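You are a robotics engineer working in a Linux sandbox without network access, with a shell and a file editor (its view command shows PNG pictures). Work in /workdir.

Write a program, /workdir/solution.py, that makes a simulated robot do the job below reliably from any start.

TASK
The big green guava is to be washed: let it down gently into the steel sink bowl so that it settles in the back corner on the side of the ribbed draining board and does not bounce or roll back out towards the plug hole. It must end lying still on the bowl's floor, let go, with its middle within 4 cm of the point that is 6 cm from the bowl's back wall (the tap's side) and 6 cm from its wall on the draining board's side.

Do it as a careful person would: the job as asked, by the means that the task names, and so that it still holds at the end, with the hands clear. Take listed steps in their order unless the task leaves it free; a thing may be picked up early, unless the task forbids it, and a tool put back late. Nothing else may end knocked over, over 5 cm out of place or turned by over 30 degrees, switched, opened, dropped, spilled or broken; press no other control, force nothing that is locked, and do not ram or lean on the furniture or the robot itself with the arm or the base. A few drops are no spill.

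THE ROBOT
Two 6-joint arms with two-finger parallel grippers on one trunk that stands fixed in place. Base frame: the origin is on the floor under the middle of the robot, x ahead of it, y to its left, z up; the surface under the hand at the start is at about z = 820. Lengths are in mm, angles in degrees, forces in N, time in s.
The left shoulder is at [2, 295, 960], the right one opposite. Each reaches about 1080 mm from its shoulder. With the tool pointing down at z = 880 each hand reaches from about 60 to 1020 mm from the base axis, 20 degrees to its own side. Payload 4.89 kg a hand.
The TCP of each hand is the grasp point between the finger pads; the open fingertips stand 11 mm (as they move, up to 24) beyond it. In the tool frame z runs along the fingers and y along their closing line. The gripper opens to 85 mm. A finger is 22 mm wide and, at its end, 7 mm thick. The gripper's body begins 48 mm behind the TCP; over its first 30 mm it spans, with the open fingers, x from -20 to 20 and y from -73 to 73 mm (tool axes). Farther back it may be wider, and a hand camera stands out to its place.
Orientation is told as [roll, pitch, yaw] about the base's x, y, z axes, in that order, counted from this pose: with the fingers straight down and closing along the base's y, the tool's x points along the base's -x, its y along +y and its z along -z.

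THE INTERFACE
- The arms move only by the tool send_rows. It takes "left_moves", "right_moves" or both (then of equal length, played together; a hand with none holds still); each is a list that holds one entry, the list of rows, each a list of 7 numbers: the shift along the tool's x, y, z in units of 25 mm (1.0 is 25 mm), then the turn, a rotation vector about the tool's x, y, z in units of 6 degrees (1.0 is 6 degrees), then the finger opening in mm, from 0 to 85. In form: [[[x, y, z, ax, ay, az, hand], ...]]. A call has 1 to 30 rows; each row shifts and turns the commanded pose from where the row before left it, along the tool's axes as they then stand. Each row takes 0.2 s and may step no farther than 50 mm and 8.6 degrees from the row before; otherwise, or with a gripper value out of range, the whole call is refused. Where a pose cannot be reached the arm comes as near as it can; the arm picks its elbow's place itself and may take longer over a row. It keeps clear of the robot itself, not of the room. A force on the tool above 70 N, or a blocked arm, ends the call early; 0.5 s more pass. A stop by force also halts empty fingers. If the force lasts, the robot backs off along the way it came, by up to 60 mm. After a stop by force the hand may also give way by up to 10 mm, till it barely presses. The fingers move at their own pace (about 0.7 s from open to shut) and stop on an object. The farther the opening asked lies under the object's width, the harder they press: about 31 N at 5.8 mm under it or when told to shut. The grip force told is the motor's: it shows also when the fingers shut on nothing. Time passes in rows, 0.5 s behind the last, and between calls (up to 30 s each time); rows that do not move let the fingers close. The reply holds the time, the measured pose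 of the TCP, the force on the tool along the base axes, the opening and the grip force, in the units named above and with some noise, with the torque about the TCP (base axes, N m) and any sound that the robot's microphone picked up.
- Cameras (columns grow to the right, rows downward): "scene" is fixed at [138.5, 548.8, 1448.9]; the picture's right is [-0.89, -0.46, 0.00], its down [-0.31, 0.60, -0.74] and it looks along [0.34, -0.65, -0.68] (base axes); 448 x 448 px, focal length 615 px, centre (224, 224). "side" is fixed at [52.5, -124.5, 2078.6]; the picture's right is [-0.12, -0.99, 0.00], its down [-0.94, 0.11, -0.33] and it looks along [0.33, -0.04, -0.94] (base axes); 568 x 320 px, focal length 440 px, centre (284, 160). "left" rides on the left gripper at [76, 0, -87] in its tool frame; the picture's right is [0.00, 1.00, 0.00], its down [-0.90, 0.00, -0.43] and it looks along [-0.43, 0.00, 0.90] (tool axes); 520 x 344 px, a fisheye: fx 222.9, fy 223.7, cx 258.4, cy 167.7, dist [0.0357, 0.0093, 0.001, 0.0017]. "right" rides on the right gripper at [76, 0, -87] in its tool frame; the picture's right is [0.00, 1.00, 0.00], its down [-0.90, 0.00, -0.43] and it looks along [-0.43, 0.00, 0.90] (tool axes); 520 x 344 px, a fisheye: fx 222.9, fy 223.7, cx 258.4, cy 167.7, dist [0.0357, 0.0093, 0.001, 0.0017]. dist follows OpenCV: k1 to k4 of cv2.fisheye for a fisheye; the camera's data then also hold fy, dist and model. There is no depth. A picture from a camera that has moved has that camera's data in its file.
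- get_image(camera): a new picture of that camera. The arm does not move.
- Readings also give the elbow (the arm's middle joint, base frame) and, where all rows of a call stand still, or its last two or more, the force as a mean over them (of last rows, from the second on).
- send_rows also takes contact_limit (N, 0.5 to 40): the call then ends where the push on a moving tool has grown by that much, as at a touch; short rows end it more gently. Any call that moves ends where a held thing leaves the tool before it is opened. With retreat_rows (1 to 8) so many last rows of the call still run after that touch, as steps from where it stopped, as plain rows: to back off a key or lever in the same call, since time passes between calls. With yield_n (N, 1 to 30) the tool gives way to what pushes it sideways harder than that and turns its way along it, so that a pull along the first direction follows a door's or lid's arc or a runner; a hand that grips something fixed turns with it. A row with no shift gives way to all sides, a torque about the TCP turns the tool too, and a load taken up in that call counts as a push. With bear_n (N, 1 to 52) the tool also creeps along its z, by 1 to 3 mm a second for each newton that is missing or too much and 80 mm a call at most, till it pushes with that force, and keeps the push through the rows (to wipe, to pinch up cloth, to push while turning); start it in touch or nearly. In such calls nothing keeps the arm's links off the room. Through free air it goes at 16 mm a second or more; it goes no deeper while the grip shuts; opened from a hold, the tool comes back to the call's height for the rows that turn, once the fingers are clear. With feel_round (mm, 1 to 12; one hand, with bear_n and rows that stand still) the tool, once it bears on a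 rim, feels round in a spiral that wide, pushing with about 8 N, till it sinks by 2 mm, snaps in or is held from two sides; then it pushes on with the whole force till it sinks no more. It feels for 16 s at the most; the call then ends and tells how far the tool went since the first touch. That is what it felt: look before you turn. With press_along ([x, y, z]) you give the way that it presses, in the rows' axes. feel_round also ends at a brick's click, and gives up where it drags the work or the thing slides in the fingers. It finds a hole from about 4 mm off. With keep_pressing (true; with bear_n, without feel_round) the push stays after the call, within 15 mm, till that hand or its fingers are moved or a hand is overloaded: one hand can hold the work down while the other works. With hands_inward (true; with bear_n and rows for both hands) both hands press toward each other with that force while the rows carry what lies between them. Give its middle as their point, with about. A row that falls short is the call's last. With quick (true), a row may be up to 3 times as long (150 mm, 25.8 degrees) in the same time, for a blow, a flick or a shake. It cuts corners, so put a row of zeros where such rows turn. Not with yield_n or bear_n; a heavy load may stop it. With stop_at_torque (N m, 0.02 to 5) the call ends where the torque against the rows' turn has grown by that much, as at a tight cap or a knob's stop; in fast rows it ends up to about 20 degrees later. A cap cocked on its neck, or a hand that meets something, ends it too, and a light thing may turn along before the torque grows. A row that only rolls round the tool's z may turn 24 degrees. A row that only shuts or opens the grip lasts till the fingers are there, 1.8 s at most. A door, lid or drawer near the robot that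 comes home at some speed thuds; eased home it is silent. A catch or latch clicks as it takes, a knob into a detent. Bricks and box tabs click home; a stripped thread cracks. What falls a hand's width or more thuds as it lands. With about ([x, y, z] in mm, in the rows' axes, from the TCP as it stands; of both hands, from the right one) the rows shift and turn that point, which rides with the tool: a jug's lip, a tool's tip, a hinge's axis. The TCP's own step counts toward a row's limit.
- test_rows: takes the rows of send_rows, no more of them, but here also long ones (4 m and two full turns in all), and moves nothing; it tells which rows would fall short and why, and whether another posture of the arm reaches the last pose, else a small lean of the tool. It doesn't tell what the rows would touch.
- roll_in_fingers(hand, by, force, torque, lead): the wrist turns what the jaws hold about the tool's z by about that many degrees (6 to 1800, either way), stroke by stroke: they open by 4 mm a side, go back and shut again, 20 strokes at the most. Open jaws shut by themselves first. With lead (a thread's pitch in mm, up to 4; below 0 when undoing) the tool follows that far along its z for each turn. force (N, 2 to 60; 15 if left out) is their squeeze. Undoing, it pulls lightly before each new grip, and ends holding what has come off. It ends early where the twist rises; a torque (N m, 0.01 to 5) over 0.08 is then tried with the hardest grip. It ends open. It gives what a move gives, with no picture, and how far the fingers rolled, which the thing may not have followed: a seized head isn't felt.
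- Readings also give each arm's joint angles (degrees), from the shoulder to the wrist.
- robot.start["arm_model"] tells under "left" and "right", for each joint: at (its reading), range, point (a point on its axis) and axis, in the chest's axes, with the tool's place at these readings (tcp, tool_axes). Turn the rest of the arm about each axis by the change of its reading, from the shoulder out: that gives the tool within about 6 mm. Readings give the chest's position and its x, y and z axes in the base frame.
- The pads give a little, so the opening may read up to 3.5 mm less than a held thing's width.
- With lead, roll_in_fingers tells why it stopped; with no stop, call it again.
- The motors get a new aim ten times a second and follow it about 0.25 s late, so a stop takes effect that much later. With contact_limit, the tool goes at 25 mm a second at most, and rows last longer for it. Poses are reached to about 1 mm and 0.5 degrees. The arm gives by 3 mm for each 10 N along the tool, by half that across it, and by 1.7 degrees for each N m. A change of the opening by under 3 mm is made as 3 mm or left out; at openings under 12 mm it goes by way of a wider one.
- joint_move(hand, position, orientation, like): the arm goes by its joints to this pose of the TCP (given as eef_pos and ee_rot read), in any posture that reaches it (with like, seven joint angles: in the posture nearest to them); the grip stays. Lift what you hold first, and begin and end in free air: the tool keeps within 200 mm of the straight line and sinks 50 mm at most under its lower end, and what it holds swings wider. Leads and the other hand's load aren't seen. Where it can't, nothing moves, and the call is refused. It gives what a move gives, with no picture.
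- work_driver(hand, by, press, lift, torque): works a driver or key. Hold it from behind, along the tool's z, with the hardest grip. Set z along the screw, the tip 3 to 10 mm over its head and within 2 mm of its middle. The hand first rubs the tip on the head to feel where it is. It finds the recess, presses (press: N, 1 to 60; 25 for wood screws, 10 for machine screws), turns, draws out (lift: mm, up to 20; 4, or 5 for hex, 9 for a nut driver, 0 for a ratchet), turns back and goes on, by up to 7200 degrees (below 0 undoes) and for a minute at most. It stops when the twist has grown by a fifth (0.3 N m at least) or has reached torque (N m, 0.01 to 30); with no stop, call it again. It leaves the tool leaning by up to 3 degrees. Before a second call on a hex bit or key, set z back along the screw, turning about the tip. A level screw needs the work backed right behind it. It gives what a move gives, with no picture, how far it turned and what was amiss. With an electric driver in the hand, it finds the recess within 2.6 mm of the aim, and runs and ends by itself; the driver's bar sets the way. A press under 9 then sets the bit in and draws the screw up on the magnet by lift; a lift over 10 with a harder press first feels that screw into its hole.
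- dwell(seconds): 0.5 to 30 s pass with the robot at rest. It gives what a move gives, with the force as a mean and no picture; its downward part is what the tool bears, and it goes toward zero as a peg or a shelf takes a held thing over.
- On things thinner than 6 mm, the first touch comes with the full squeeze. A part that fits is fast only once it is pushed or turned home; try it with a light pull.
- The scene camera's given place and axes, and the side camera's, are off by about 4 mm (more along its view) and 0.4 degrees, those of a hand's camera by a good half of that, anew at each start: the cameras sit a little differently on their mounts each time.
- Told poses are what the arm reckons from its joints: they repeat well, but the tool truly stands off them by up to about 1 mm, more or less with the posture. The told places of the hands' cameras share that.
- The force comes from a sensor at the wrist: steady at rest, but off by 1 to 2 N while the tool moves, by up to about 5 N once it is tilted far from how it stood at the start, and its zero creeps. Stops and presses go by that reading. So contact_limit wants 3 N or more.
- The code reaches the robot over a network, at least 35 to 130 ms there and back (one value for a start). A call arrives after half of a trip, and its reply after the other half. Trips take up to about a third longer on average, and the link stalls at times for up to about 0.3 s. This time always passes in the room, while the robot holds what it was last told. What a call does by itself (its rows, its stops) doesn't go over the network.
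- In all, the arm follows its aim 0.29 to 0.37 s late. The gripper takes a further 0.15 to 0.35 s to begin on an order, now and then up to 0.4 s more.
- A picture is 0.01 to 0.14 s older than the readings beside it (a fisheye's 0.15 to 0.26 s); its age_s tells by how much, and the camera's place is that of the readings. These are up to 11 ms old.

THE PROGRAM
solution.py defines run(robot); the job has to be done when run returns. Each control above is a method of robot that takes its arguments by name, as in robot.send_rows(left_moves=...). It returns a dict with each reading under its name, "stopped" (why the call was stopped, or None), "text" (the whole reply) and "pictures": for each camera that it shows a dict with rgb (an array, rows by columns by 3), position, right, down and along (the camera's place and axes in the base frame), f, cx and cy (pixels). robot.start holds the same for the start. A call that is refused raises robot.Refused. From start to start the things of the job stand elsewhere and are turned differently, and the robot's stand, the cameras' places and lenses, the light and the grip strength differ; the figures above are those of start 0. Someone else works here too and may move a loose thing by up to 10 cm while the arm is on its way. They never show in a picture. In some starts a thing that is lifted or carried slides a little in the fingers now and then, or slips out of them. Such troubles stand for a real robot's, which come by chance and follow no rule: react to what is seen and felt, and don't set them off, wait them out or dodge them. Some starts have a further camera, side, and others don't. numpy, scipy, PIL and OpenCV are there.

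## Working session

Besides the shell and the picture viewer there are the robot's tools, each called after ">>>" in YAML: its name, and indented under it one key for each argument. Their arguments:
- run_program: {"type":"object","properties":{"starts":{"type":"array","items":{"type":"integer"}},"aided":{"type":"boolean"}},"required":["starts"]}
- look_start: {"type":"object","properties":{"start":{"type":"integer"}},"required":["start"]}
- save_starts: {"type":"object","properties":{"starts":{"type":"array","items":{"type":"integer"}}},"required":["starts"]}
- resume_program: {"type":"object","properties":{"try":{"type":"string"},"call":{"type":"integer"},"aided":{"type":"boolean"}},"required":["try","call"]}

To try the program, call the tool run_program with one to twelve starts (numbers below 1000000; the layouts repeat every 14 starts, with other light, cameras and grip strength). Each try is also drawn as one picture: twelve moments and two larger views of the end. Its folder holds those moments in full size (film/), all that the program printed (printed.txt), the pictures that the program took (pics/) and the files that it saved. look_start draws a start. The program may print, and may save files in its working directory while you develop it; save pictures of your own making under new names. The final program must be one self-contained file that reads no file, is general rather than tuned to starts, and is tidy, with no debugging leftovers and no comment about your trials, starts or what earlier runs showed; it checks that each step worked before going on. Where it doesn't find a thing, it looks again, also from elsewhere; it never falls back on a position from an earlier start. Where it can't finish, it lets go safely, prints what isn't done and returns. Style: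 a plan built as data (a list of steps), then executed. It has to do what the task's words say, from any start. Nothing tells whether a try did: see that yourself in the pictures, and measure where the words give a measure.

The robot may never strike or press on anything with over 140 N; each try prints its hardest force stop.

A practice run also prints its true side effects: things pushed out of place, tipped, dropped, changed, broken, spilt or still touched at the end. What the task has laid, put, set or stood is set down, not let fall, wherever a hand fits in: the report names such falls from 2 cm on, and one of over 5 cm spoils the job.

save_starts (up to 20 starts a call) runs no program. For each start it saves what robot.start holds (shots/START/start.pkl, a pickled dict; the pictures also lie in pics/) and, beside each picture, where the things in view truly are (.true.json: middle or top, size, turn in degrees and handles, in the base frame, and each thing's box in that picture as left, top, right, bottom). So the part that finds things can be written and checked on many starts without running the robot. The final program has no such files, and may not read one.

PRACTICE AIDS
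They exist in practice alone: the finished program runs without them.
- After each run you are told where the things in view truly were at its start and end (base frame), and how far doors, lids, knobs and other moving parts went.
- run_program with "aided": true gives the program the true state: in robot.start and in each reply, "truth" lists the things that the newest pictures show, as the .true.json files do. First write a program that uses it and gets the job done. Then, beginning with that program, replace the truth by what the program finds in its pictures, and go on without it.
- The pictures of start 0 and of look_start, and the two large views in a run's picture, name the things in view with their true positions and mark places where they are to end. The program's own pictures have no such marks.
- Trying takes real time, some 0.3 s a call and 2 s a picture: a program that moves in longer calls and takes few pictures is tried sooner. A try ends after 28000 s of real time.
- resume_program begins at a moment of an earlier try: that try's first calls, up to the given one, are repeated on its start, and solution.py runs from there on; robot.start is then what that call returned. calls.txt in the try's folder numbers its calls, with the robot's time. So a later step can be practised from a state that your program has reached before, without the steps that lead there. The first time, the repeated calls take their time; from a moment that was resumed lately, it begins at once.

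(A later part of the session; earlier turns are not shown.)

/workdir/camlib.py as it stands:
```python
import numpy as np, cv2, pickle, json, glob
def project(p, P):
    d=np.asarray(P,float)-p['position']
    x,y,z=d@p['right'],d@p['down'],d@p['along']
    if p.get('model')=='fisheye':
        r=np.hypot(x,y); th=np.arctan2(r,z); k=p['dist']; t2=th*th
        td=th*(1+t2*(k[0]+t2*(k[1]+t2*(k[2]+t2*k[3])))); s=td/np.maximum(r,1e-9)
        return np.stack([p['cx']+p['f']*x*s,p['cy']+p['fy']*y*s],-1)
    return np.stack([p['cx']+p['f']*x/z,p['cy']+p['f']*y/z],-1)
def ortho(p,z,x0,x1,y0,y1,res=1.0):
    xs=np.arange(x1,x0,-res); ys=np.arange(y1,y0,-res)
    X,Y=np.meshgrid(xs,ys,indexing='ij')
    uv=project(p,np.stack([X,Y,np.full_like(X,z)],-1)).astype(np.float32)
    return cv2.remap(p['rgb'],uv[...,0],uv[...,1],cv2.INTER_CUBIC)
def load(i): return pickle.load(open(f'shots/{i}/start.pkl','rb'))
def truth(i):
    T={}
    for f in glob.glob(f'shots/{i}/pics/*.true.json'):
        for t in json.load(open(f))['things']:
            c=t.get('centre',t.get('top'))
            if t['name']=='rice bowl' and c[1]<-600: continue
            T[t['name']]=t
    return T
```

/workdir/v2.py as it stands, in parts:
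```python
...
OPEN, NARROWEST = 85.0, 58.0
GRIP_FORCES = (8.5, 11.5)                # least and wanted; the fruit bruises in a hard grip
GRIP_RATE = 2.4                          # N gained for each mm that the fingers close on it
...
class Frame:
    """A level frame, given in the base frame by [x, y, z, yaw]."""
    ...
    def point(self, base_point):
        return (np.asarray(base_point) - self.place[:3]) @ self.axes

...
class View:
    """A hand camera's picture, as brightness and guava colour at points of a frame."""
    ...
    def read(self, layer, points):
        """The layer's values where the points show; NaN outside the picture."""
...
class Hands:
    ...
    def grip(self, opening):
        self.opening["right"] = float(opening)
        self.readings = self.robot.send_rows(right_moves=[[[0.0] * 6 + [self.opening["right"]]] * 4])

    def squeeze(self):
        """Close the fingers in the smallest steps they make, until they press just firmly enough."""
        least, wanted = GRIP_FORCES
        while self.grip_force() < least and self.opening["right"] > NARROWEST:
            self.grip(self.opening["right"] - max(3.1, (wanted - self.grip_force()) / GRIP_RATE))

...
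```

```bash
cd /workdir && cat runs/007_start21/log.txt | cut -c1-200; for d in runs/007_*; do echo $d; grep -E 'send_ R' $d/log.txt | grep -v 'cmd 85' | awk '{for(i=1;i<=NF;i++) if($i=="w") printf "%s/%s/%s ", $6,$(i+1),$(i+2)} END{print ""}'; done
```

```text
1 image left None true [ -11. -330.   31.]
      find_bowl [509.2  70.3 822.    0.2] 1.1s
2 send_ L 18 cmd 85.0 t 5.5 [  24.  -476.4  271.8] [-0.1, 0.0, 0.1] F [0.1, 0.2, 0.1] w 85.0 0.0 [ -11. -330.   31.] 
      route (list[2], 76.03) 0.0s
3 send_ R 15 cmd 85.0 t 9.1 [ -50.5 -130.7  219.5] [-0.2, 0.0, 0.1] F [-0.2, -0.2, 0.2] w 85.0 0.2 [ -11. -330.   31.] 
4 image right None true [ -11. -330.   31.]
      find_bowl [511.7  70.  818.    0. ] 1.1s
      route (list[2], 76.03) 0.0s
5 send_ R 1 cmd 85.0 t 11.1 [ -49.1 -131.3  218.1] [-0.1, 0.0, 0.1] F [0.0, -0.2, 0.0] w 85.0 0.0 [ -11. -330.   31.] 
6 image right None true [ -11. -330.   31.]
      find_guava [ -12. -328.   31.] 0.0s
      route (list[2], 80.98) 0.0s
7 send_ R 7 cmd 85.0 t 13.3 [ -11.4 -299.2  221.7] [0.5, 0.2, 0.1] F [0.0, 0.2, 0.1] w 85.0 0.1 [ -11. -330.   31.] 
8 image right None true [ -11. -330.   31.]
      route (list[2], 210.94) 0.0s
9 send_ R 3 cmd 85.0 t 14.7 [  -9.6 -359.3  223.6] [-0.1, -0.2, 0.1] F [-0.1, 0.0, 0.3] w 85.0 0.1 [ -11. -330.   31.] 
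10 image right None true [ -11. -330.   31.]
      route (list[2], 212.00) 0.0s
11 send_ R 3 cmd 85.0 t 16.0 [ -66.8 -358.5  222.9] [-0.3, -0.3, 0.1] F [0.4, 0.2, 0.4] w 85.0 0.1 [ -11. -330.   31.] 
12 image right None true [ -11. -330.   31.]
      find_guava [ -12. -330.   31.] 0.0s
      fit_guava ([ -11.  -330.    29.5], 0.75) 0.1s
      find_clutter [] 0.0s
      grasp ([ -11.  -330.    29.5  -45.    15. ], 14.83) 0.0s
      route (list[2], 77.62) 0.0s
13 send_ R 8 cmd 85.0 t 18.5 [ -22.3 -318.5   89.6] [-0.2, -14.7, -44.8] F [0.4, 0.0, 0.7] w 85.0 0.1 [ -11. -330.   31.] 
14 image right None true [ -11. -330.   31.]
      fit_guava ([ -11.  -332.    29.5], 0.88) 0.0s
15 send_ R 17 cmd 85.0 t 22.6 [  -9.3 -332.1   28.6] [0.3, -14.9, -44.8] F [0.0, -0.1, 1.2] w 85.0 0.0 [ -11. -330.   31.] 
16 image right None true [ -11. -330.   31.]
      fit_guava ([ -11.  -332.    29.5], 0.73) 0.0s
17 send_ R 4 cmd 80.2 t 24.4 [  -9.3 -332.1   28.6] [0.3, -14.9, -44.8] F [0.1, -0.4, 1.4] w 80.5 0.1 [ -11. -330.   31.] 
18 send_ R 4 cmd 75.5 t 26.1 [  -9.2 -332.1   28.6] [0.3, -14.9, -44.8] F [0.3, 0.1, 1.3] w 76.3 0.3 [ -11. -330.   31.] 
19 send_ R 4 cmd 70.8 t 28.0 [  -9.3 -332.    29.3] [0.3, -14.9, -44.8] F [0.1, -0.3, 3.3] w 73.5 6.4 [ -11. -330.   31.] 
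20 send_ R 4 cmd 67.7 t 29.9 [  -9.1 -332.4   29.8] [0.2, -14.9, -44.8] F [1.0, 0.1, 4.5] w 72.1 13.0 [ -11. -331.   31.] 
21 send_ R 5 cmd 67.7 t 31.5 [ -15.  -327.7   53.5] [0.3, -14.9, -44.8] F [0.4, -0.3, -2.0] w 71.8 12.8 [ -17. -326.   54.] 
      landing [ 121. -151. -135.  -45.   15.] 0.0s
      route (list[8], 22.18) 0.0s
22 send_ R 27 cmd 67.7 t 37.6 [ 108.7 -140.4  -76.6] [-0.4, -15.1, -44.6] F [0.8, -0.6, -1.6] w 69.6 7.5 [ 108. -140.  -88.] 
23 send_ R 11 cmd 67.7 t 40.5 [ 117.9 -147.7 -115.8] [0.1, -15.3, -44.7] F [0.6, 0.2, -1.9] w 69.6 7.2 [ 118. -147. -127.] 
24 send_ R 30 cmd 67.7 t 42.6 [ 118.7 -148.6 -119.9] [0.0, -15.3, -45.2] F [0.7, 0.0, -1.6] w 69.6 7.4 [ 118. -148. -131.] stopped in row 8 (right hand): the force on the tool changed by as much as wa
25 send_ R 3 cmd 67.7 t 43.9 [ 115.5 -146.  -116. ] [0.0, -15.3, -45.2] F [0.0, -0.4, -1.8] w 69.6 7.2 [ 115. -145. -127.] 
26 send_ R 30 cmd 67.7 t 46.0 [ 116.9 -146.8 -119.9] [0.0, -15.3, -45.2] F [0.1, 0.1, -1.7] w 69.6 7.1 [ 117. -146. -131.] stopped in row 8 (right hand): the force on the tool changed by as much as wa
27 send_ R 4 cmd 81.8 t 47.9 [ 116.9 -146.5 -119.9] [0.3, -14.9, -45.3] F [1.1, -0.1, 0.7] w 82.2 0.1 [ 119. -144. -137.] 
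28 dwell R 0  t 49.5 [ 116.9 -146.4 -119.9] [0.3, -14.9, -45.3] F [1.0, -0.2, 0.8] w 82.2 0.3 [ 119. -144. -137.] 
29 send_ R 17 cmd 81.8 t 53.6 [ 104.8 -134.4  -58. ] [-0.4, -15.1, -45.1] F [0.5, 0.1, -0.3] w 82.2 0.0 [ 119. -145. -137.] 
30 send_ R 4 cmd 85.0 t 55.0 [ 104.7 -134.4  -57.9] [-0.4, -15.1, -45.1] F [0.5, -0.1, -0.1] w 85.0 0.0 [ 119. -145. -137.] 
      route (list[2], 19.54) 0.0s
31 send_ R 13 cmd 85.0 t 58.3 [ -48.7 -132.1  219.3] [0.0, -0.1, 0.2] F [0.4, -0.4, -0.3] w 85.0 0.0 [ 119. -145. -137.] 
32 image right None true [ 119. -145. -137.]
      find_guava [ 117. -145. -135.] 0.0s
33 dwell R 0  t 61.0 [ -48.5 -132.   219.1] [0.0, 0.0, 0.1] F [0.6, 0.0, 0.0] w 85.0 0.1 [ 119. -145. -137.] 
34 image right None true [ 119. -145. -137.]
      find_guava [ 118. -145. -135.] 0.0s
>> The guava lies still in the corner, 12 mm from its goal.
runs/007_start0
80.2/80.2/0.2 75.5/76.5/0.0 70.8/74.5/0.5 66.2/70.0/13.7 66.2/70.0/13.4 66.2/70.0/13.7 66.2/70.0/13.3 66.2/70.0/13.4 80.0/79.9/0.0 80.0/79.9/0.0 
runs/007_start12
80.2/80.4/0.0 75.4/75.6/0.2 70.7/72.3/7.9 67.6/71.1/15.0 67.6/70.8/12.4 67.6/70.8/12.7 67.6/70.8/12.8 67.6/70.8/13.6 80.8/81.3/0.0 80.8/81.3/0.1 
runs/007_start13
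80.2/80.4/0.1 75.5/76.4/0.1 70.8/72.4/6.6 67.7/70.8/13.0 67.7/70.8/11.1 67.7/70.8/11.0 67.7/70.8/11.4 67.7/70.8/11.6 80.8/81.2/0.0 80.8/81.2/0.0 
runs/007_start15
80.2/80.0/0.0 75.4/75.5/0.9 71.0/73.0/4.7 67.9/71.7/9.5 67.9/71.7/8.1 67.9/71.7/8.5 67.9/71.7/8.6 67.9/71.7/8.6 81.7/81.9/0.0 81.7/81.9/0.1 
runs/007_start18
80.2/80.0/0.1 75.5/76.5/0.4 70.8/74.4/0.0 66.0/69.6/14.0 66.0/69.1/14.0 66.0/68.8/12.4 66.0/68.8/11.9 66.0/68.8/12.2 66.0/68.8/12.6 79.1/79.2/0.0 79.1/79.2/0.0 
runs/007_start21
80.2/80.5/0.1 75.5/76.3/0.3 70.8/73.5/6.4 67.7/72.1/13.0 67.7/71.8/12.8 67.7/69.6/7.5 67.7/69.6/7.2 67.7/69.6/7.4 67.7/69.6/7.2 67.7/69.6/7.1 81.8/82.2/0.1 81.8/82.2/0.0 
runs/007_start24
80.2/80.1/0.0 75.5/75.9/0.1 70.7/72.3/8.6 70.7/72.8/5.6 70.7/72.3/5.0 70.7/72.3/5.2 70.7/72.0/5.3 70.7/72.0/4.6 70.7/72.0/5.1 82.8/82.7/0.0 82.8/82.7/0.1 
runs/007_start3
80.2/80.4/0.6 75.7/76.4/0.4 71.0/73.1/1.9 67.0/69.7/10.3 67.0/69.2/9.5 67.0/69.2/9.4 67.0/69.2/8.9 67.0/69.2/8.1 67.0/69.2/9.0 79.2/79.5/0.0 79.2/79.5/0.1 
runs/007_start5
80.2/80.4/0.0 75.5/76.4/1.1 71.1/73.2/5.1 68.0/71.2/11.4 68.0/70.9/11.3 68.0/70.9/11.3 68.0/70.9/11.5 68.0/70.9/11.5 80.9/81.1/0.0 80.9/81.1/0.0 
runs/007_start6
80.2/79.9/0.1 75.5/76.3/0.4 70.8/73.3/4.4 67.7/71.3/11.6 67.7/71.3/10.4 67.7/71.3/10.8 67.7/71.3/10.1 67.7/71.3/10.5 81.3/81.5/0.1 81.3/81.5/0.0 
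runs/007_start8
80.2/79.9/0.2 75.5/76.3/0.1 70.8/72.4/8.4 67.7/70.7/16.3 67.7/70.4/15.8 67.7/70.4/15.6 67.7/70.4/16.3 67.7/70.4/15.6 67.7/70.4/15.6 80.4/81.2/0.1 80.4/81.2/0.0 
runs/007_start9
80.2/80.1/0.1 75.5/76.3/0.5 70.9/72.8/5.4 67.8/71.0/11.9 67.8/70.7/10.5 67.8/70.7/11.2 67.8/70.7/11.0 67.8/70.7/10.3 80.7/81.2/0.0 80.7/81.2/0.1 
```

```bash
cd /workdir && for d in runs/005_*; do echo $d; grep -E 'DBG grip|broken' $d/printed.txt; sed -n '/DBG grip 58/,+1p' $d/printed.txt | tail -1 | cut -c1-120; done; for d in runs/007_*; do echo $d; grep -A1 'stopped in row' $d/log.txt | cut -c1-150; done; cat runs/006_start7/solution.py | tail -40
```

```text
runs/005_start1
   DBG grip 58.0 69.6 24.4 [0.6, 0.4, 3.7]
   DBG grip 78.5 78.4 0.0 [0.7, 0.2, -1.2]
   DBG grip 85.0 85.3 0.0 [0.7, 0.0, -2.0]
   DBG right 28.8 [ -93.  -316.2   54.7  -45.    15. ] [0.7, 0.2, -3.8] 68.5 None []
runs/005_start10
   DBG grip 58.0 63.6 22.3 [1.0, -0.5, 6.1]
   DBG grip 73.3 73.5 0.0 [0.2, 0.7, 0.0]
   DBG grip 85.0 85.1 0.1 [0.2, 0.5, -0.2]
   DBG right 28.9 [  25.6 -269.3   55.9  -45.    15.1] [0.2, 0.0, -2.4] 63.3 None []
runs/005_start11
   DBG grip 58.0 63.3 23.7 [-1.3, -1.5, 6.5]
   DBG grip 73.3 73.2 0.1 [0.5, 0.0, 1.0]
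   DBG grip 85.0 85.1 0.0 [0.8, -0.6, 0.5]
   DBG right 29.2 [-150.2 -336.2   56.3  -45.2   14.9] [0.4, 0.0, -1.6] 63.3 None []
runs/005_start7
   DBG grip 58.0 65.5 36.4 [-0.5, -0.9, 8.5]
   DBG grip 74.0 73.9 0.0 [0.8, 0.0, 0.5]
   DBG grip 85.0 85.3 0.0 [0.2, 0.3, 0.1]
   DBG right 29.5 [ -18.1 -322.8   56.6  -44.9   14.8] [0.6, 0.0, -2.6] 64.0 None []
runs/007_start0
19 send_ R 4 cmd 70.8 t 28.4 [ -77.8 -320.5   25.7] [0.0, -14.5, -45.1] F [0.5, 0.6, 0.3] w 74.5 0.5 [ -80. -319.   31.] stopped in row 4 (right hand)
20 send_ R 4 cmd 66.2 t 30.0 [ -77.9 -320.3   26.6] [0.1, -14.5, -45.1] F [0.9, -0.1, 2.9] w 70.0 13.7 [ -80. -319.   31.] 
--
24 send_ R 30 cmd 66.2 t 46.8 [ 124.6 -153.7 -141.1] [-0.2, -14.9, -45.1] F [0.3, 0.3, -2.1] w 70.0 13.4 [ 122. -153. -137.] stopped in row 26 (right 
25 send_ R 4 cmd 80.0 t 48.6 [ 124.5 -153.7 -141.1] [-0.2, -14.9, -45.1] F [0.4, 0.2, 0.5] w 79.9 0.0 [ 122. -153. -137.] 
runs/007_start12
24 send_ R 30 cmd 67.6 t 46.8 [ 121.3 -154.1 -137.6] [0.2, -15.1, -44.7] F [-1.1, 0.0, -1.5] w 70.8 13.6 [ 120. -154. -137.] stopped in row 29 (right 
25 send_ R 4 cmd 80.8 t 48.7 [ 121.4 -154.1 -137.5] [0.2, -15.1, -44.7] F [-1.2, 0.1, 0.6] w 81.3 0.0 [ 121. -154. -137.] 
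runs/007_start13
24 send_ R 30 cmd 67.7 t 46.9 [ 117.7 -154.6 -130.8] [-0.1, -15.3, -45.3] F [-0.2, -1.2, -2.2] w 70.8 11.6 [ 117. -153. -131.] stopped in row 24 (righ
25 send_ R 4 cmd 80.8 t 48.7 [ 117.7 -154.6 -130.7] [0.1, -14.9, -45.4] F [-0.2, -1.0, 0.5] w 81.2 0.0 [ 124. -160. -137.] 
runs/007_start15
24 send_ R 30 cmd 67.9 t 47.6 [ 118.1 -151.9 -134.6] [0.0, -15.1, -44.9] F [0.9, -0.1, -2.9] w 71.7 8.6 [ 120. -152. -137.] stopped in row 27 (right h
25 send_ R 4 cmd 81.7 t 49.4 [ 118.1 -151.9 -134.5] [0.0, -15.1, -44.9] F [0.8, -0.1, -0.3] w 81.9 0.0 [ 120. -152. -137.] 
runs/007_start18
19 send_ R 4 cmd 70.8 t 30.4 [-136.1 -310.3   28.7] [0.1, -15.2, -45.1] F [0.2, 0.6, 1.1] w 74.4 0.0 [-136. -310.   31.] stopped in row 4 (right hand)
20 send_ R 4 cmd 66.0 t 32.1 [-136.5 -309.9   29.6] [0.1, -15.3, -45.1] F [1.0, 0.8, 1.9] w 69.6 14.0 [-136. -311.   31.] 
--
25 send_ R 30 cmd 66.0 t 49.9 [ 118.3 -151.4 -134. ] [-0.4, -15.0, -45.0] F [0.0, 0.3, -1.4] w 68.8 12.6 [ 119. -152. -135.] stopped in row 24 (right 
26 send_ R 4 cmd 79.1 t 51.9 [ 118.3 -151.3 -134. ] [-0.4, -15.0, -45.0] F [0.1, 0.4, 0.8] w 79.2 0.0 [ 120. -152. -137.] 
runs/007_start21
24 send_ R 30 cmd 67.7 t 42.6 [ 118.7 -148.6 -119.9] [0.0, -15.3, -45.2] F [0.7, 0.0, -1.6] w 69.6 7.4 [ 118. -148. -131.] stopped in row 8 (right han
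25 send_ R 3 cmd 67.7 t 43.9 [ 115.5 -146.  -116. ] [0.0, -15.3, -45.2] F [0.0, -0.4, -1.8] w 69.6 7.2 [ 115. -145. -127.] 
26 send_ R 30 cmd 67.7 t 46.0 [ 116.9 -146.8 -119.9] [0.0, -15.3, -45.2] F [0.1, 0.1, -1.7] w 69.6 7.1 [ 117. -146. -131.] stopped in row 8 (right han
27 send_ R 4 cmd 81.8 t 47.9 [ 116.9 -146.5 -119.9] [0.3, -14.9, -45.3] F [1.1, -0.1, 0.7] w 82.2 0.1 [ 119. -144. -137.] 
runs/007_start24
23 send_ R 30 cmd 70.7 t 41.5 [ 117.  -149.6 -124.8] [-0.1, -15.2, -44.9] F [0.0, 0.4, -1.3] w 72.0 5.3 [ 119. -149. -129.] stopped in row 16 (right h
24 send_ R 3 cmd 70.7 t 42.8 [ 113.9 -147.1 -120.8] [0.2, -14.7, -44.9] F [0.2, 0.0, -1.4] w 72.0 4.6 [ 115. -146. -125.] 
25 send_ R 24 cmd 70.7 t 45.1 [ 115.  -148.5 -125.3] [0.1, -14.7, -44.9] F [0.1, 0.4, -1.3] w 72.0 5.1 [ 117. -148. -129.] stopped in row 9 (right han
26 send_ R 4 cmd 82.8 t 47.0 [ 114.6 -147.4 -125.1] [-0.1, -15.1, -44.4] F [0.2, 0.2, 0.8] w 82.7 0.0 [ 128. -162. -137.] 
runs/007_start3
19 send_ R 4 cmd 71.0 t 29.7 [-124.8 -336.2   28.5] [-0.2, -15.0, -45.4] F [-0.6, -0.5, 0.6] w 73.1 1.9 [-128. -334.   31.] stopped in row 4 (right ha
20 send_ R 4 cmd 67.0 t 31.9 [-125.  -336.2   29. ] [-0.1, -15.1, -45.5] F [0.3, -0.8, 3.0] w 69.7 10.3 [-128. -334.   31.] 
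--
25 send_ R 30 cmd 67.0 t 50.3 [ 121.6 -154.2 -139. ] [-0.1, -15.2, -45.4] F [-0.6, -0.2, -1.9] w 69.2 9.0 [ 119. -152. -137.] stopped in row 27 (right
26 send_ R 4 cmd 79.2 t 52.3 [ 121.6 -154.2 -139. ] [-0.1, -15.2, -45.4] F [-0.4, -0.3, 0.3] w 79.5 0.0 [ 119. -152. -137.] 
runs/007_start5
24 send_ R 30 cmd 68.0 t 47.3 [ 120.4 -156.1 -134.6] [0.1, -14.9, -44.9] F [-0.7, -0.2, -1.6] w 70.9 11.5 [ 121. -156. -137.] stopped in row 24 (right
25 send_ R 4 cmd 80.9 t 49.3 [ 120.4 -156.1 -134.7] [0.0, -14.9, -44.9] F [-0.8, -0.5, 0.3] w 81.1 0.0 [ 121. -156. -137.] 
runs/007_start6
24 send_ R 30 cmd 67.7 t 45.2 [ 122.6 -153.6 -134.4] [0.2, -15.0, -45.3] F [0.1, -0.1, -3.6] w 71.3 10.5 [ 123. -154. -137.] stopped in row 23 (right 
25 send_ R 4 cmd 81.3 t 47.0 [ 122.7 -153.6 -134.4] [0.2, -15.0, -45.3] F [0.0, 0.0, -1.0] w 81.5 0.1 [ 123. -154. -137.] 
runs/007_start8
25 send_ R 30 cmd 67.7 t 50.3 [ 117.9 -148.5 -128.6] [-0.3, -14.8, -45.0] F [-0.3, 0.7, -2.5] w 70.4 15.6 [ 124. -154. -137.] stopped in row 21 (right
26 send_ R 4 cmd 80.4 t 52.1 [ 118.  -148.5 -128.5] [-0.3, -14.8, -45.0] F [-0.4, 0.7, -0.1] w 81.2 0.1 [ 124. -154. -137.] 
runs/007_start9
24 send_ R 30 cmd 67.8 t 48.9 [ 119.9 -151.6 -133.2] [-0.2, -14.9, -44.8] F [0.6, 0.0, -2.1] w 70.7 10.3 [ 118. -150. -135.] stopped in row 21 (right 
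25 send_ R 4 cmd 80.7 t 51.0 [ 119.9 -151.6 -133.1] [-0.2, -14.9, -44.8] F [0.7, -0.1, 0.1] w 81.2 0.0 [ 117. -150. -137.] 
        if self.hands.holding():
            pose = self.hands.pose()
            rest = ON_FLOOR_Z if inside_bowl(pose[:3]) > GUAVA_RADIUS else ON_TOP_Z
            self.hands.follow([np.r_[pose[:2], rest - 10.0, pose[3:]]], 2.0, contact_limit=TOUCH)
            self.hands.grip(min(OPEN, self.hands.width() + 10.0))
            self.hands.follow([backed_off(self.hands.pose(), STANDOFF)], 4.0)
        self.travel(LOOKOUTS[0])


Step = namedtuple("Step", "name action retry_from")

PLAN = [
    Step("find the bowl", Job.locate_bowl, "find the bowl"),
    Step("park the left hand", Job.park_left_hand, "park the left hand"),
    Step("confirm the bowl", Job.confirm_bowl, "confirm the bowl"),
    Step("find the guava", Job.locate_guava, "find the guava"),
    Step("inspect the guava", Job.inspect_guava, "find the guava"),
    Step("approach the guava", Job.approach_guava, "find the guava"),
    Step("take the guava", Job.take_guava, "find the guava"),
    Step("lift the guava", Job.lift_guava, "find the guava"),
    Step("carry it to the corner", Job.carry_to_corner, "find the guava"),
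    Step("lower it to the floor", Job.lower_to_floor, "find the guava"),
    Step("let it go", Job.let_go, "let it go"),
    Step("check where it lies", Job.check_result, "find the guava"),
]



def run(robot):
    import builtins
    job=Job(robot)
    for st in PLAN[:6]: st.action(job)
    h=job.hands
    h.follow([job.grasp],4.0,contact_limit=TOUCH)
    n=0
    for op in np.arange(76,62,-1.0):
        h.readings=robot.send_rows(right_moves=[[[0.0]*6+[op+5]]*2+[[0.0]*6+[op]]*5]); r=h.readings
        print('CURVE',op,r['right_grip_width'],r['right_gripper_force'],r['right_ft_force'],[l for l in r['text'].split('\n') if not l.startswith(('left','right','chest','time'))])
        if r['right_gripper_force']>11: break
    h.grip(85)
```

```bash
cd /workdir && grep -h 'stopped in row 4' runs/007_*/log.txt | cut -c100-; grep -h 'CURVE' runs/006_start7/printed.txt | cut -c1-600 | head -12; sed -n 17,22p runs/007_start0/calls.txt | cut -c1-600
```

```text
5 [ -80. -319.   31.] stopped in row 4 (right hand): the held thing left the tool; the commanded pose is now the
0 [-136. -310.   31.] stopped in row 4 (right hand): the held thing left the tool; the commanded pose is now the
 1.9 [-128. -334.   31.] stopped in row 4 (right hand): the held thing left the tool; the commanded pose is now the
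CURVE 76.0 76.9 0.6 [0.5, 0.2, 0.9] []
CURVE 75.0 75.6 1.2 [0.3, 0.4, 0.9] []
CURVE 74.0 74.8 1.0 [1.0, 0.3, -0.5] ['stopped in row 7 (right hand): the held thing left the tool; the commanded pose is now the measured one']
CURVE 73.0 73.9 4.0 [0.3, 0.5, 1.4] []
CURVE 72.0 73.5 5.6 [0.9, 0.6, 1.3] []
CURVE 71.0 72.9 9.3 [0.0, 0.5, 3.9] []
CURVE 70.0 72.5 9.4 [0.2, 0.5, 2.5] []
CURVE 69.0 72.0 12.6 [-1.2, -0.4, 4.3] []
17 24.5 s send_rows
18 26.3 s send_rows
19 28.4 s send_rows
20 30.0 s send_rows
21 31.6 s send_rows
22 38.1 s send_rows
```

```bash
cd /workdir && python3 - <<'E'
s=open('v2.py').read()
s=s.replace('''        self.readings = self.robot.send_rows(right_moves=[[[0.0] * 6 + [self.opening["right"]]] * 4])
''','''        for _ in range(3):
            self.readings = self.robot.send_rows(right_moves=[[[0.0] * 6 + [self.opening["right"]]] * 4])
            if not self.readings["stopped"]:
                break
''')
open('v2.py','w').write(s)
E
(sed 's/GRIP_FORCES = (8.5, 11.5)/GRIP_FORCES = (16.0, 11.5)/; s/max(3.1, (wanted - self.grip_force()) \/ GRIP_RATE)/3.1/' v2.py; cat spy.py; echo 'del PLAN[8:]') > solution.py
```

```text
(no output)
```

>>> run_program:
  starts: [10,11,7,14,16,17]
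  aided: true

```text
start 10: the program ran to its end; ended at 40 s after 25 calls; force stops 0; side effects: guava is still touched; picture: runs/008_start10/film.png
truly, at the start (base frame, mm): guava middle [589.0, -150.0, 853.0], turned 1.0 degrees; sink bowl inside top [560.0, 120.0, 650.0], turned -90.0 degrees; tap spout middle [717.0, 120.0, 1092.0], turned to 0.0 degrees (shut 0.0, open 60.0); rice bowl middle [520.0, -320.0, 845.0], turned 90.0 degrees; plate middle [715.0, -350.0, 830.0], turned 90.0 degrees; tomato middle [395.0, -309.0, 843.0], turned 90.0 degrees; tap lever middle [795.0, 61.0, 892.0], turned to 0.0 degrees (shut 0.0, open 40.0); dish soap dispenser head middle [637.0, -670.0, 983.0], slid to -0.0 (shut 0.0, open 18.0); dish soap dispenser middle [650.0, -670.0, 885.0], turned -90.0 degrees; rice bowl middle [520.0, -670.0, 847.0], turned 90.0 degrees; plug middle [789.0, 295.0, 836.0], turned -90.0 degrees; soup bowl middle [820.0, -680.0, 851.0], turned 90.0 degrees
truly, at the end (base frame, mm): guava middle [584.0, -146.0, 876.0], turned 1.0 degrees; sink bowl inside top [560.0, 120.0, 650.0], turned -90.0 degrees; rice bowl middle [520.0, -320.0, 845.0], turned 90.0 degrees; plate middle [715.0, -350.0, 830.0], turned 90.0 degrees; tomato middle [395.0, -309.0, 843.0], turned 90.0 degrees; sponge middle [370.0, 450.0, 836.0]; tap lever middle [795.0, 61.0, 892.0], turned to 0.0 degrees (shut 0.0, open 40.0); dish rack middle [672.0, 528.0, 883.0], turned -180.0 degrees; tap spout middle [717.0, 120.0, 1092.0], turned to 0.0 degrees (shut 0.0, open 60.0); chilli drawer middle [821.0, 536.0, 1099.0], slid to 0.0 (shut 0.0, open 91.0)
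truly, parts that move: tap spout turns from 0 (shut) to 60 (open) degrees: 0 at the start, 0 to 0 on the way, 0 at the end; tap lever turns from 0 (shut) to 40 (open) degrees: 0 at the start, 0 to 0 on the way, 0 at the end; dish soap dispenser head slides from 0 (shut) to 18 (open) mm: -0 at the start, -0 to -0 on the way, -0 at the end; chilli drawer slides from 0 (shut) to 91 (open) mm: 0 at the start, 0 to 0 on the way, 0 at the end

start 11: the program ran to its end; ended at 44 s after 26 calls; force stops 0; side effects: guava is still touched; picture: runs/008_start11/film.png
truly, at the start (base frame, mm): guava middle [363.0, -270.0, 853.0], turned -180.0 degrees; sink bowl inside top [510.0, 71.0, 650.0], turned -90.0 degrees; tap spout middle [667.0, 71.0, 1092.0], turned to 0.0 degrees (shut 0.0, open 60.0); rice bowl middle [470.0, -370.0, 845.0], turned 90.0 degrees; tomato middle [346.0, -359.0, 843.0], turned 90.0 degrees; plate middle [665.0, -400.0, 830.0], turned 90.0 degrees; tap lever middle [745.0, 11.0, 892.0], turned to 0.0 degrees (shut 0.0, open 40.0); dish soap dispenser head middle [587.0, -720.0, 983.0], slid to -0.0 (shut 0.0, open 18.0); dish soap dispenser middle [600.0, -720.0, 885.0], turned -90.0 degrees; rice bowl middle [470.0, -720.0, 847.0], turned 90.0 degrees; plug middle [739.0, 245.0, 836.0], turned -90.0 degrees
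truly, at the end (base frame, mm): guava middle [359.0, -266.0, 877.0], turned -179.0 degrees; sink bowl inside top [510.0, 71.0, 650.0], turned -90.0 degrees; tomato middle [346.0, -359.0, 843.0], turned 90.0 degrees; rice bowl middle [470.0, -370.0, 845.0], turned 90.0 degrees; sponge middle [320.0, 400.0, 836.0]; plate middle [665.0, -400.0, 830.0], turned 90.0 degrees; dish rack middle [622.0, 478.0, 883.0], turned -180.0 degrees; chilli drawer middle [771.0, 487.0, 1099.0], slid to 0.0 (shut 0.0, open 91.0); tap spout middle [667.0, 71.0, 1092.0], turned to 0.0 degrees (shut 0.0, open 60.0)
truly, parts that move: tap spout turns from 0 (shut) to 60 (open) degrees: 0 at the start, 0 to 0 on the way, 0 at the end; tap lever turns from 0 (shut) to 40 (open) degrees: 0 at the start, 0 to 0 on the way, 0 at the end; dish soap dispenser head slides from 0 (shut) to 18 (open) mm: -0 at the start, -0 to -0 on the way, -0 at the end; chilli drawer slides from 0 (shut) to 91 (open) mm: 0 at the start, 0 to 0 on the way, 0 at the end; right sink door turns from 0 (shut) to 100 (open) degrees: 0 at the start, 0 to 0 on the way, 0 at the end

start 7: the program ran to its end; ended at 37 s after 23 calls; force stops 0; side effects: guava is still touched; picture: runs/008_start7/film.png
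truly, at the start (base frame, mm): guava middle [499.0, -259.0, 853.0], turned -88.0 degrees; sink bowl inside top [510.0, 71.0, 650.0], turned -90.0 degrees; tap spout middle [667.0, 71.0, 1092.0], turned to 0.0 degrees (shut 0.0, open 60.0); rice bowl middle [470.0, -370.0, 845.0], turned 90.0 degrees; plate middle [665.0, -400.0, 830.0], turned 90.0 degrees; dish soap dispenser head middle [587.0, -720.0, 983.0], slid to -0.0 (shut 0.0, open 18.0); dish soap dispenser middle [600.0, -720.0, 885.0], turned -90.0 degrees; tomato middle [346.0, -359.0, 843.0], turned 90.0 degrees; rice bowl middle [470.0, -720.0, 847.0], turned 90.0 degrees; tap lever middle [745.0, 11.0, 892.0], turned to 0.0 degrees (shut 0.0, open 40.0); soup bowl middle [770.0, -730.0, 851.0], turned 90.0 degrees; plug middle [739.0, 245.0, 836.0], turned -90.0 degrees
truly, at the end (base frame, mm): guava middle [492.0, -255.0, 876.0], turned -88.0 degrees; sink bowl inside top [510.0, 71.0, 650.0], turned -90.0 degrees; rice bowl middle [470.0, -370.0, 845.0], turned 90.0 degrees; tomato middle [346.0, -359.0, 843.0], turned 90.0 degrees; plate middle [665.0, -400.0, 830.0], turned 90.0 degrees; sponge middle [320.0, 400.0, 836.0]; tap lever middle [745.0, 11.0, 892.0], turned to 0.0 degrees (shut 0.0, open 40.0); dish rack middle [622.0, 478.0, 883.0], turned -180.0 degrees; chilli drawer middle [771.0, 487.0, 1099.0], slid to 0.0 (shut 0.0, open 91.0); tap spout middle [667.0, 71.0, 1092.0], turned to 0.0 degrees (shut 0.0, open 60.0)
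truly, parts that move: tap spout turns from 0 (shut) to 60 (open) degrees: 0 at the start, 0 to 0 on the way, 0 at the end; dish soap dispenser head slides from 0 (shut) to 18 (open) mm: -0 at the start, -0 to -0 on the way, -0 at the end; tap lever turns from 0 (shut) to 40 (open) degrees: 0 at the start, 0 to 0 on the way, 0 at the end; chilli drawer slides from 0 (shut) to 91 (open) mm: 0 at the start, 0 to 0 on the way, 0 at the end

start 14: the program ran to its end; ended at 39 s after 24 calls; force stops 0; side effects: guava is still touched; picture: runs/008_start14/film.png
truly, at the start (base frame, mm): guava middle [430.0, -247.0, 853.0], turned 179.0 degrees; sink bowl inside top [510.0, 71.0, 650.0], turned -90.0 degrees; tap spout middle [667.0, 71.0, 1092.0], turned to 0.0 degrees (shut 0.0, open 60.0); dish soap dispenser head middle [587.0, -720.0, 983.0], slid to -0.0 (shut 0.0, open 18.0); rice bowl middle [470.0, -370.0, 845.0], turned 90.0 degrees; dish soap dispenser middle [600.0, -720.0, 885.0], turned -90.0 degrees; rice bowl middle [470.0, -720.0, 847.0], turned 90.0 degrees; plate middle [665.0, -400.0, 830.0], turned 90.0 degrees; tomato middle [346.0, -359.0, 843.0], turned 90.0 degrees; tap lever middle [745.0, 11.0, 892.0], turned to 0.0 degrees (shut 0.0, open 40.0); plug middle [739.0, 245.0, 836.0], turned -90.0 degrees; soup bowl middle [770.0, -730.0, 851.0], turned 90.0 degrees; emergency lamp plug middle [833.0, -790.0, 1020.0], turned -90.0 degrees; sponge middle [320.0, 400.0, 836.0]
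truly, at the end (base frame, mm): guava middle [425.0, -245.0, 878.0], turned 179.0 degrees; sink bowl inside top [510.0, 71.0, 650.0], turned -90.0 degrees; rice bowl middle [470.0, -370.0, 845.0], turned 90.0 degrees; tomato middle [346.0, -359.0, 843.0], turned 90.0 degrees; sponge middle [320.0, 400.0, 836.0]; plate middle [665.0, -400.0, 830.0], turned 90.0 degrees; dish rack middle [622.0, 478.0, 883.0], turned -180.0 degrees; tap lever middle [745.0, 11.0, 892.0], turned to 0.0 degrees (shut 0.0, open 40.0); tap spout middle [667.0, 71.0, 1092.0], turned to 0.0 degrees (shut 0.0, open 60.0)
truly, parts that move: tap spout turns from 0 (shut) to 60 (open) degrees: 0 at the start, 0 to 0 on the way, 0 at the end; dish soap dispenser head slides from 0 (shut) to 18 (open) mm: -0 at the start, -0 to -0 on the way, -0 at the end; tap lever turns from 0 (shut) to 40 (open) degrees: 0 at the start, 0 to 0 on the way, 0 at the end

start 16: the program ran to its end; ended at 38 s after 24 calls; force stops 0; side effects: guava is still touched; picture: runs/008_start16/film.png
truly, at the start (base frame, mm): guava middle [467.0, -288.0, 853.0], turned -88.0 degrees; sink bowl inside top [510.0, 21.0, 650.0], turned -90.0 degrees; tap spout middle [667.0, 21.0, 1092.0], turned to 0.0 degrees (shut 0.0, open 60.0); dish soap dispenser head middle [587.0, -770.0, 983.0], slid to -0.0 (shut 0.0, open 18.0); dish soap dispenser middle [600.0, -770.0, 885.0], turned -90.0 degrees; rice bowl middle [470.0, -420.0, 845.0], turned 90.0 degrees; plate middle [665.0, -450.0, 830.0], turned 90.0 degrees; rice bowl middle [470.0, -770.0, 847.0], turned 90.0 degrees; tap lever middle [745.0, -39.0, 892.0], turned to 0.0 degrees (shut 0.0, open 40.0); tomato middle [346.0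, -409.0, 843.0], turned 90.0 degrees; soup bowl middle [770.0, -780.0, 851.0], turned 90.0 degrees; emergency lamp cord middle [819.0, -878.0, 1148.0]; plug middle [739.0, 195.0, 836.0], turned -90.0 degrees
truly, at the end (base frame, mm): guava middle [464.0, -282.0, 877.0], turned -88.0 degrees; sink bowl inside top [510.0, 21.0, 650.0], turned -90.0 degrees; rice bowl middle [470.0, -420.0, 845.0], turned 90.0 degrees; tomato middle [346.0, -409.0, 843.0], turned 90.0 degrees; plate middle [665.0, -450.0, 830.0], turned 90.0 degrees; sponge middle [320.0, 350.0, 836.0]; dish rack middle [622.0, 428.0, 883.0], turned -180.0 degrees; tap lever middle [745.0, -39.0, 892.0], turned to 0.0 degrees (shut 0.0, open 40.0); tap spout middle [667.0, 21.0, 1092.0], turned to 0.0 degrees (shut 0.0, open 60.0); chilli drawer middle [771.0, 437.0, 1099.0], slid to 0.0 (shut 0.0, open 91.0)
truly, parts that move: tap spout turns from 0 (shut) to 60 (open) degrees: 0 at the start, 0 to 0 on the way, 0 at the end; dish soap dispenser head slides from 0 (shut) to 18 (open) mm: -0 at the start, -0 to -0 on the way, -0 at the end; tap lever turns from 0 (shut) to 40 (open) degrees: 0 at the start, 0 to 0 on the way, 0 at the end; chilli drawer slides from 0 (shut) to 91 (open) mm: 0 at the start, 0 to 0 on the way, 0 at the end

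start 17: the program ran to its end; ended at 38 s after 24 calls; force stops 0; side effects: guava is still touched; picture: runs/008_start17/film.png
truly, at the start (base frame, mm): guava middle [384.0, -311.0, 853.0], turned 91.0 degrees; sink bowl inside top [510.0, 21.0, 650.0], turned -90.0 degrees; tap spout middle [667.0, 21.0, 1092.0], turned to 0.0 degrees (shut 0.0, open 60.0); dish soap dispenser head middle [587.0, -770.0, 983.0], slid to -0.0 (shut 0.0, open 18.0); dish soap dispenser middle [600.0, -770.0, 885.0], turned -90.0 degrees; rice bowl middle [470.0, -420.0, 845.0], turned 90.0 degrees; plate middle [665.0, -450.0, 830.0], turned 90.0 degrees; rice bowl middle [470.0, -770.0, 847.0], turned 90.0 degrees; tap lever middle [745.0, -39.0, 892.0], turned to 0.0 degrees (shut 0.0, open 40.0); tomato middle [346.0, -409.0, 843.0], turned 90.0 degrees; soup bowl middle [770.0, -780.0, 851.0], turned 90.0 degrees; emergency lamp cord middle [819.0, -878.0, 1148.0]; plug middle [739.0, 195.0, 836.0], turned -90.0 degrees
truly, at the end (base frame, mm): guava middle [378.0, -308.0, 877.0], turned 91.0 degrees; sink bowl inside top [510.0, 21.0, 650.0], turned -90.0 degrees; tomato middle [346.0, -409.0, 843.0], turned 90.0 degrees; rice bowl middle [470.0, -420.0, 845.0], turned 90.0 degrees; sponge middle [320.0, 350.0, 836.0]; plate middle [665.0, -450.0, 830.0], turned 90.0 degrees; dish rack middle [622.0, 428.0, 883.0], turned -180.0 degrees; chilli drawer middle [771.0, 437.0, 1099.0], slid to 0.0 (shut 0.0, open 91.0)
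truly, parts that move: tap spout turns from 0 (shut) to 60 (open) degrees: 0 at the start, 0 to 0 on the way, 0 at the end; dish soap dispenser head slides from 0 (shut) to 18 (open) mm: -0 at the start, -0 to -0 on the way, -0 at the end; tap lever turns from 0 (shut) to 40 (open) degrees: 0 at the start, 0 to 0 on the way, 0 at the end; chilli drawer slides from 0 (shut) to 91 (open) mm: 0 at the start, 0 to 0 on the way, 0 at the end; right sink door turns from 0 (shut) to 100 (open) degrees: 0 at the start, 0 to 0 on the way, 0 at the end
```

```bash
cd /workdir && for d in runs/008_*; do echo $d; grep -E 'send_ R' $d/log.txt | grep -v 'cmd 85' | awk '{for(i=1;i<=NF;i++) if($i=="w") printf "%s/%s/%s ", $6,$(i+1),$(i+2)} END{print ""}'; done
```

```text
runs/008_start10
81.9/82.5/0.1 78.8/79.2/0.0 75.7/76.4/0.0 72.6/82.5/0.2 72.6/73.5/3.3 69.5/72.0/6.6 66.4/70.5/14.1 63.3/68.4/21.3 63.3/68.0/19.8 
runs/008_start11
81.9/82.1/0.1 78.8/79.2/0.0 75.7/76.4/0.1 72.6/75.2/0.1 72.6/73.2/3.6 69.5/73.2/0.0 69.5/70.5/5.4 66.4/68.8/10.4 63.3/67.6/20.4 63.3/67.3/19.5 
runs/008_start14
81.9/81.9/0.0 78.8/79.2/0.0 75.7/76.3/0.8 72.6/74.0/2.7 72.6/74.0/3.3 69.5/72.4/9.1 66.4/70.7/16.1 66.4/70.7/15.7 
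runs/008_start16
81.9/82.4/0.1 78.8/79.2/0.0 75.7/76.4/0.3 72.6/82.8/0.0 72.6/73.6/4.2 69.5/72.4/8.4 66.4/70.9/18.5 66.4/70.5/17.2 
runs/008_start17
81.9/81.8/0.0 78.8/79.2/0.0 75.7/76.6/0.0 72.6/73.9/3.1 69.5/72.9/7.1 66.4/71.6/12.6 63.3/71.0/17.6 63.3/70.3/15.7 
runs/008_start7
81.9/82.3/0.1 78.8/79.2/0.1 75.7/76.4/0.1 72.6/73.5/5.5 69.5/72.0/12.7 66.4/70.8/20.7 66.4/70.8/19.3 
```

```bash
cd /workdir && grep -E '^(1[7-9]|2[0-3]) ' runs/008_start10/log.txt runs/008_start11/log.txt -h | cut -c1-260
```

```text
17 send_ R 4 cmd 81.9 t 25.4 [  28.7 -271.3   29. ] [0.0, -14.9, -44.9] F [-0.2, 0.2, 0.1] w 82.5 0.1 [  29. -270.   31.] 
18 send_ R 4 cmd 78.8 t 26.9 [  28.7 -271.3   29. ] [0.0, -14.9, -44.9] F [-0.1, 0.4, 0.3] w 79.2 0.0 [  29. -270.   31.] 
19 send_ R 4 cmd 75.7 t 28.5 [  28.7 -271.3   29. ] [0.0, -14.9, -44.9] F [0.0, 0.1, 0.3] w 76.4 0.0 [  29. -270.   31.] 
20 send_ R 4 cmd 72.6 t 30.4 [  28.4 -271.2   29. ] [0.0, -14.9, -44.9] F [-0.1, 0.3, 0.1] w 82.5 0.2 [  29. -270.   31.] stopped in row 4 (right hand): the held thing left the tool; the commanded pose is now the
21 send_ R 4 cmd 72.6 t 32.0 [  28.4 -271.2   29.3] [-0.1, -14.9, -44.9] F [0.5, 0.3, 0.1] w 73.5 3.3 [  29. -271.   31.] 
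22 send_ R 4 cmd 69.5 t 34.5 [  28.3 -271.    29.6] [-0.1, -14.9, -44.9] F [-1.1, -0.7, 3.0] w 72.0 6.6 [  29. -270.   31.] 
23 send_ R 4 cmd 66.4 t 36.5 [  28.2 -270.9   30.1] [-0.1, -14.9, -44.9] F [0.7, 1.1, 3.0] w 70.5 14.1 [  29. -270.   31.] 
17 send_ R 4 cmd 81.9 t 26.4 [-146.2 -338.7   29.8] [0.1, -15.1, -45.1] F [0.2, 0.0, 1.0] w 82.1 0.1 [-147. -341.   31.] 
18 send_ R 4 cmd 78.8 t 28.0 [-146.2 -338.7   29.9] [0.1, -15.1, -45.1] F [0.3, -0.1, 0.8] w 79.2 0.0 [-147. -341.   31.] 
19 send_ R 4 cmd 75.7 t 29.6 [-146.2 -338.7   29.9] [0.1, -15.1, -45.1] F [0.0, -0.3, 1.0] w 76.4 0.1 [-147. -340.   31.] 
20 send_ R 4 cmd 72.6 t 31.6 [-146.2 -339.3   29.3] [0.0, -15.1, -45.1] F [0.2, 0.2, 0.3] w 75.2 0.1 [-146. -340.   31.] stopped in row 4 (right hand): the held thing left the tool; the commanded pose is now the
21 send_ R 4 cmd 72.6 t 33.2 [-146.2 -339.2   29.7] [0.1, -15.1, -45.1] F [0.9, 0.8, 1.8] w 73.2 3.6 [-147. -340.   31.] 
22 send_ R 4 cmd 69.5 t 35.2 [-146.5 -339.    29.3] [0.0, -15.0, -45.1] F [0.6, -0.2, 0.6] w 73.2 0.0 [-147. -340.   31.] stopped in row 4 (right hand): the held thing left the tool; the commanded pose is now the
23 send_ R 4 cmd 69.5 t 36.8 [-146.5 -338.7   29.8] [0.0, -15.0, -45.1] F [-0.1, -0.4, 1.8] w 70.5 5.4 [-147. -340.   31.] 
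```

```bash
cd /workdir && cat > t3.py <<'E'
import glob, json, re, sys, time, cv2, numpy as np, importlib
import v2 as S
from camlib import truth
np.set_printoptions(precision=1,suppress=True,linewidth=200)
def pic(f):
    p=json.load(open(f[:-4]+'.json')); p['rgb']=cv2.imread(f)[:,:,::-1].copy(); return p
def cases():
    for d in sorted(glob.glob('runs/007_*')+glob.glob('runs/008_*')+glob.glob('runs/005_*')):
        n=int(d.split('start')[1]); T=truth(n); F=S.Frame(np.r_[T['sink bowl inside']['top'][:2],821,0])
        fs=sorted(glob.glob(d+'/pics/*_right.png'))[3:6]
        things={k:F.point(T[k]['centre']) for k in ('guava','rice bowl','tomato','plate') if k in T}
        yield d,[pic(f) for f in fs],F,things
def sweep(views,guava,layer='bright'):
    step=1.5; n=81
    off=(np.arange(-n,n+1))*step
    X,Y=np.meshgrid(guava[0]+off,guava[1]+off,indexing='ij')
    zs=np.arange(-8,72,4.0); sc=[]; tex=[]
    for z in zs:
        P=np.stack([X,Y,np.full_like(X,z)],-1)
        ims=[np.nan_to_num(v.read(v.bright,P),nan=3.0) for v in views]
        ims=np.array([i-cv2.GaussianBlur(i,(0,0),2.0) for i in ims])
        m=ims.mean(0); e=cv2.GaussianBlur((ims**2).mean(0),(0,0),3.0); c=cv2.GaussianBlur(m*m,(0,0),3.0)
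        sc.append(c/(e+2e-4)); tex.append(e)
    return X,Y,zs,np.array(sc),np.array(tex)
if __name__=='__main__':
    out=[]
    for d,pics,F,th in list(cases())[4:16]:
        views=[S.View(p,F) for p in pics]; X,Y,zs,sc,tex=sweep(views,th['guava'])
        z=zs[sc.argmax(0)]; best=sc.max(0); low=sc[zs<=8].max(0)
        ok=(best>0.8)&(best-low>0.12)
        col=cv2.applyColorMap(np.clip((z+8)*3.2,0,255).astype(np.uint8),cv2.COLORMAP_JET)
        g=views[1].read(views[1].bright,np.stack([X,Y,np.full_like(X,30)],-1)); g=np.clip((np.nan_to_num(g)-3)*90,0,255).astype(np.uint8)
        im=np.dstack([g]*3); im[ok]=col[ok]
        im=cv2.resize(im,None,fx=2,fy=2,interpolation=cv2.INTER_NEAREST)
        for k,r in (('guava',36),('rice bowl',55),('tomato',29),('plate',85)):
            if k in th:
                c=(th[k][:2]-th['guava'][:2])/0.75+163; cv2.circle(im,(int(c[1]),int(c[0])),int(r/0.75),(255,0,255),1)
        cv2.putText(im,d[5:],(3,14),0,0.5,(0,255,255),1); out.append(im)
    cv2.imwrite('m1.png',np.vstack([np.hstack(out[k:k+4]) for k in range(0,12,4)]))
E
python3 t3.py
```

```text
(no output)
```

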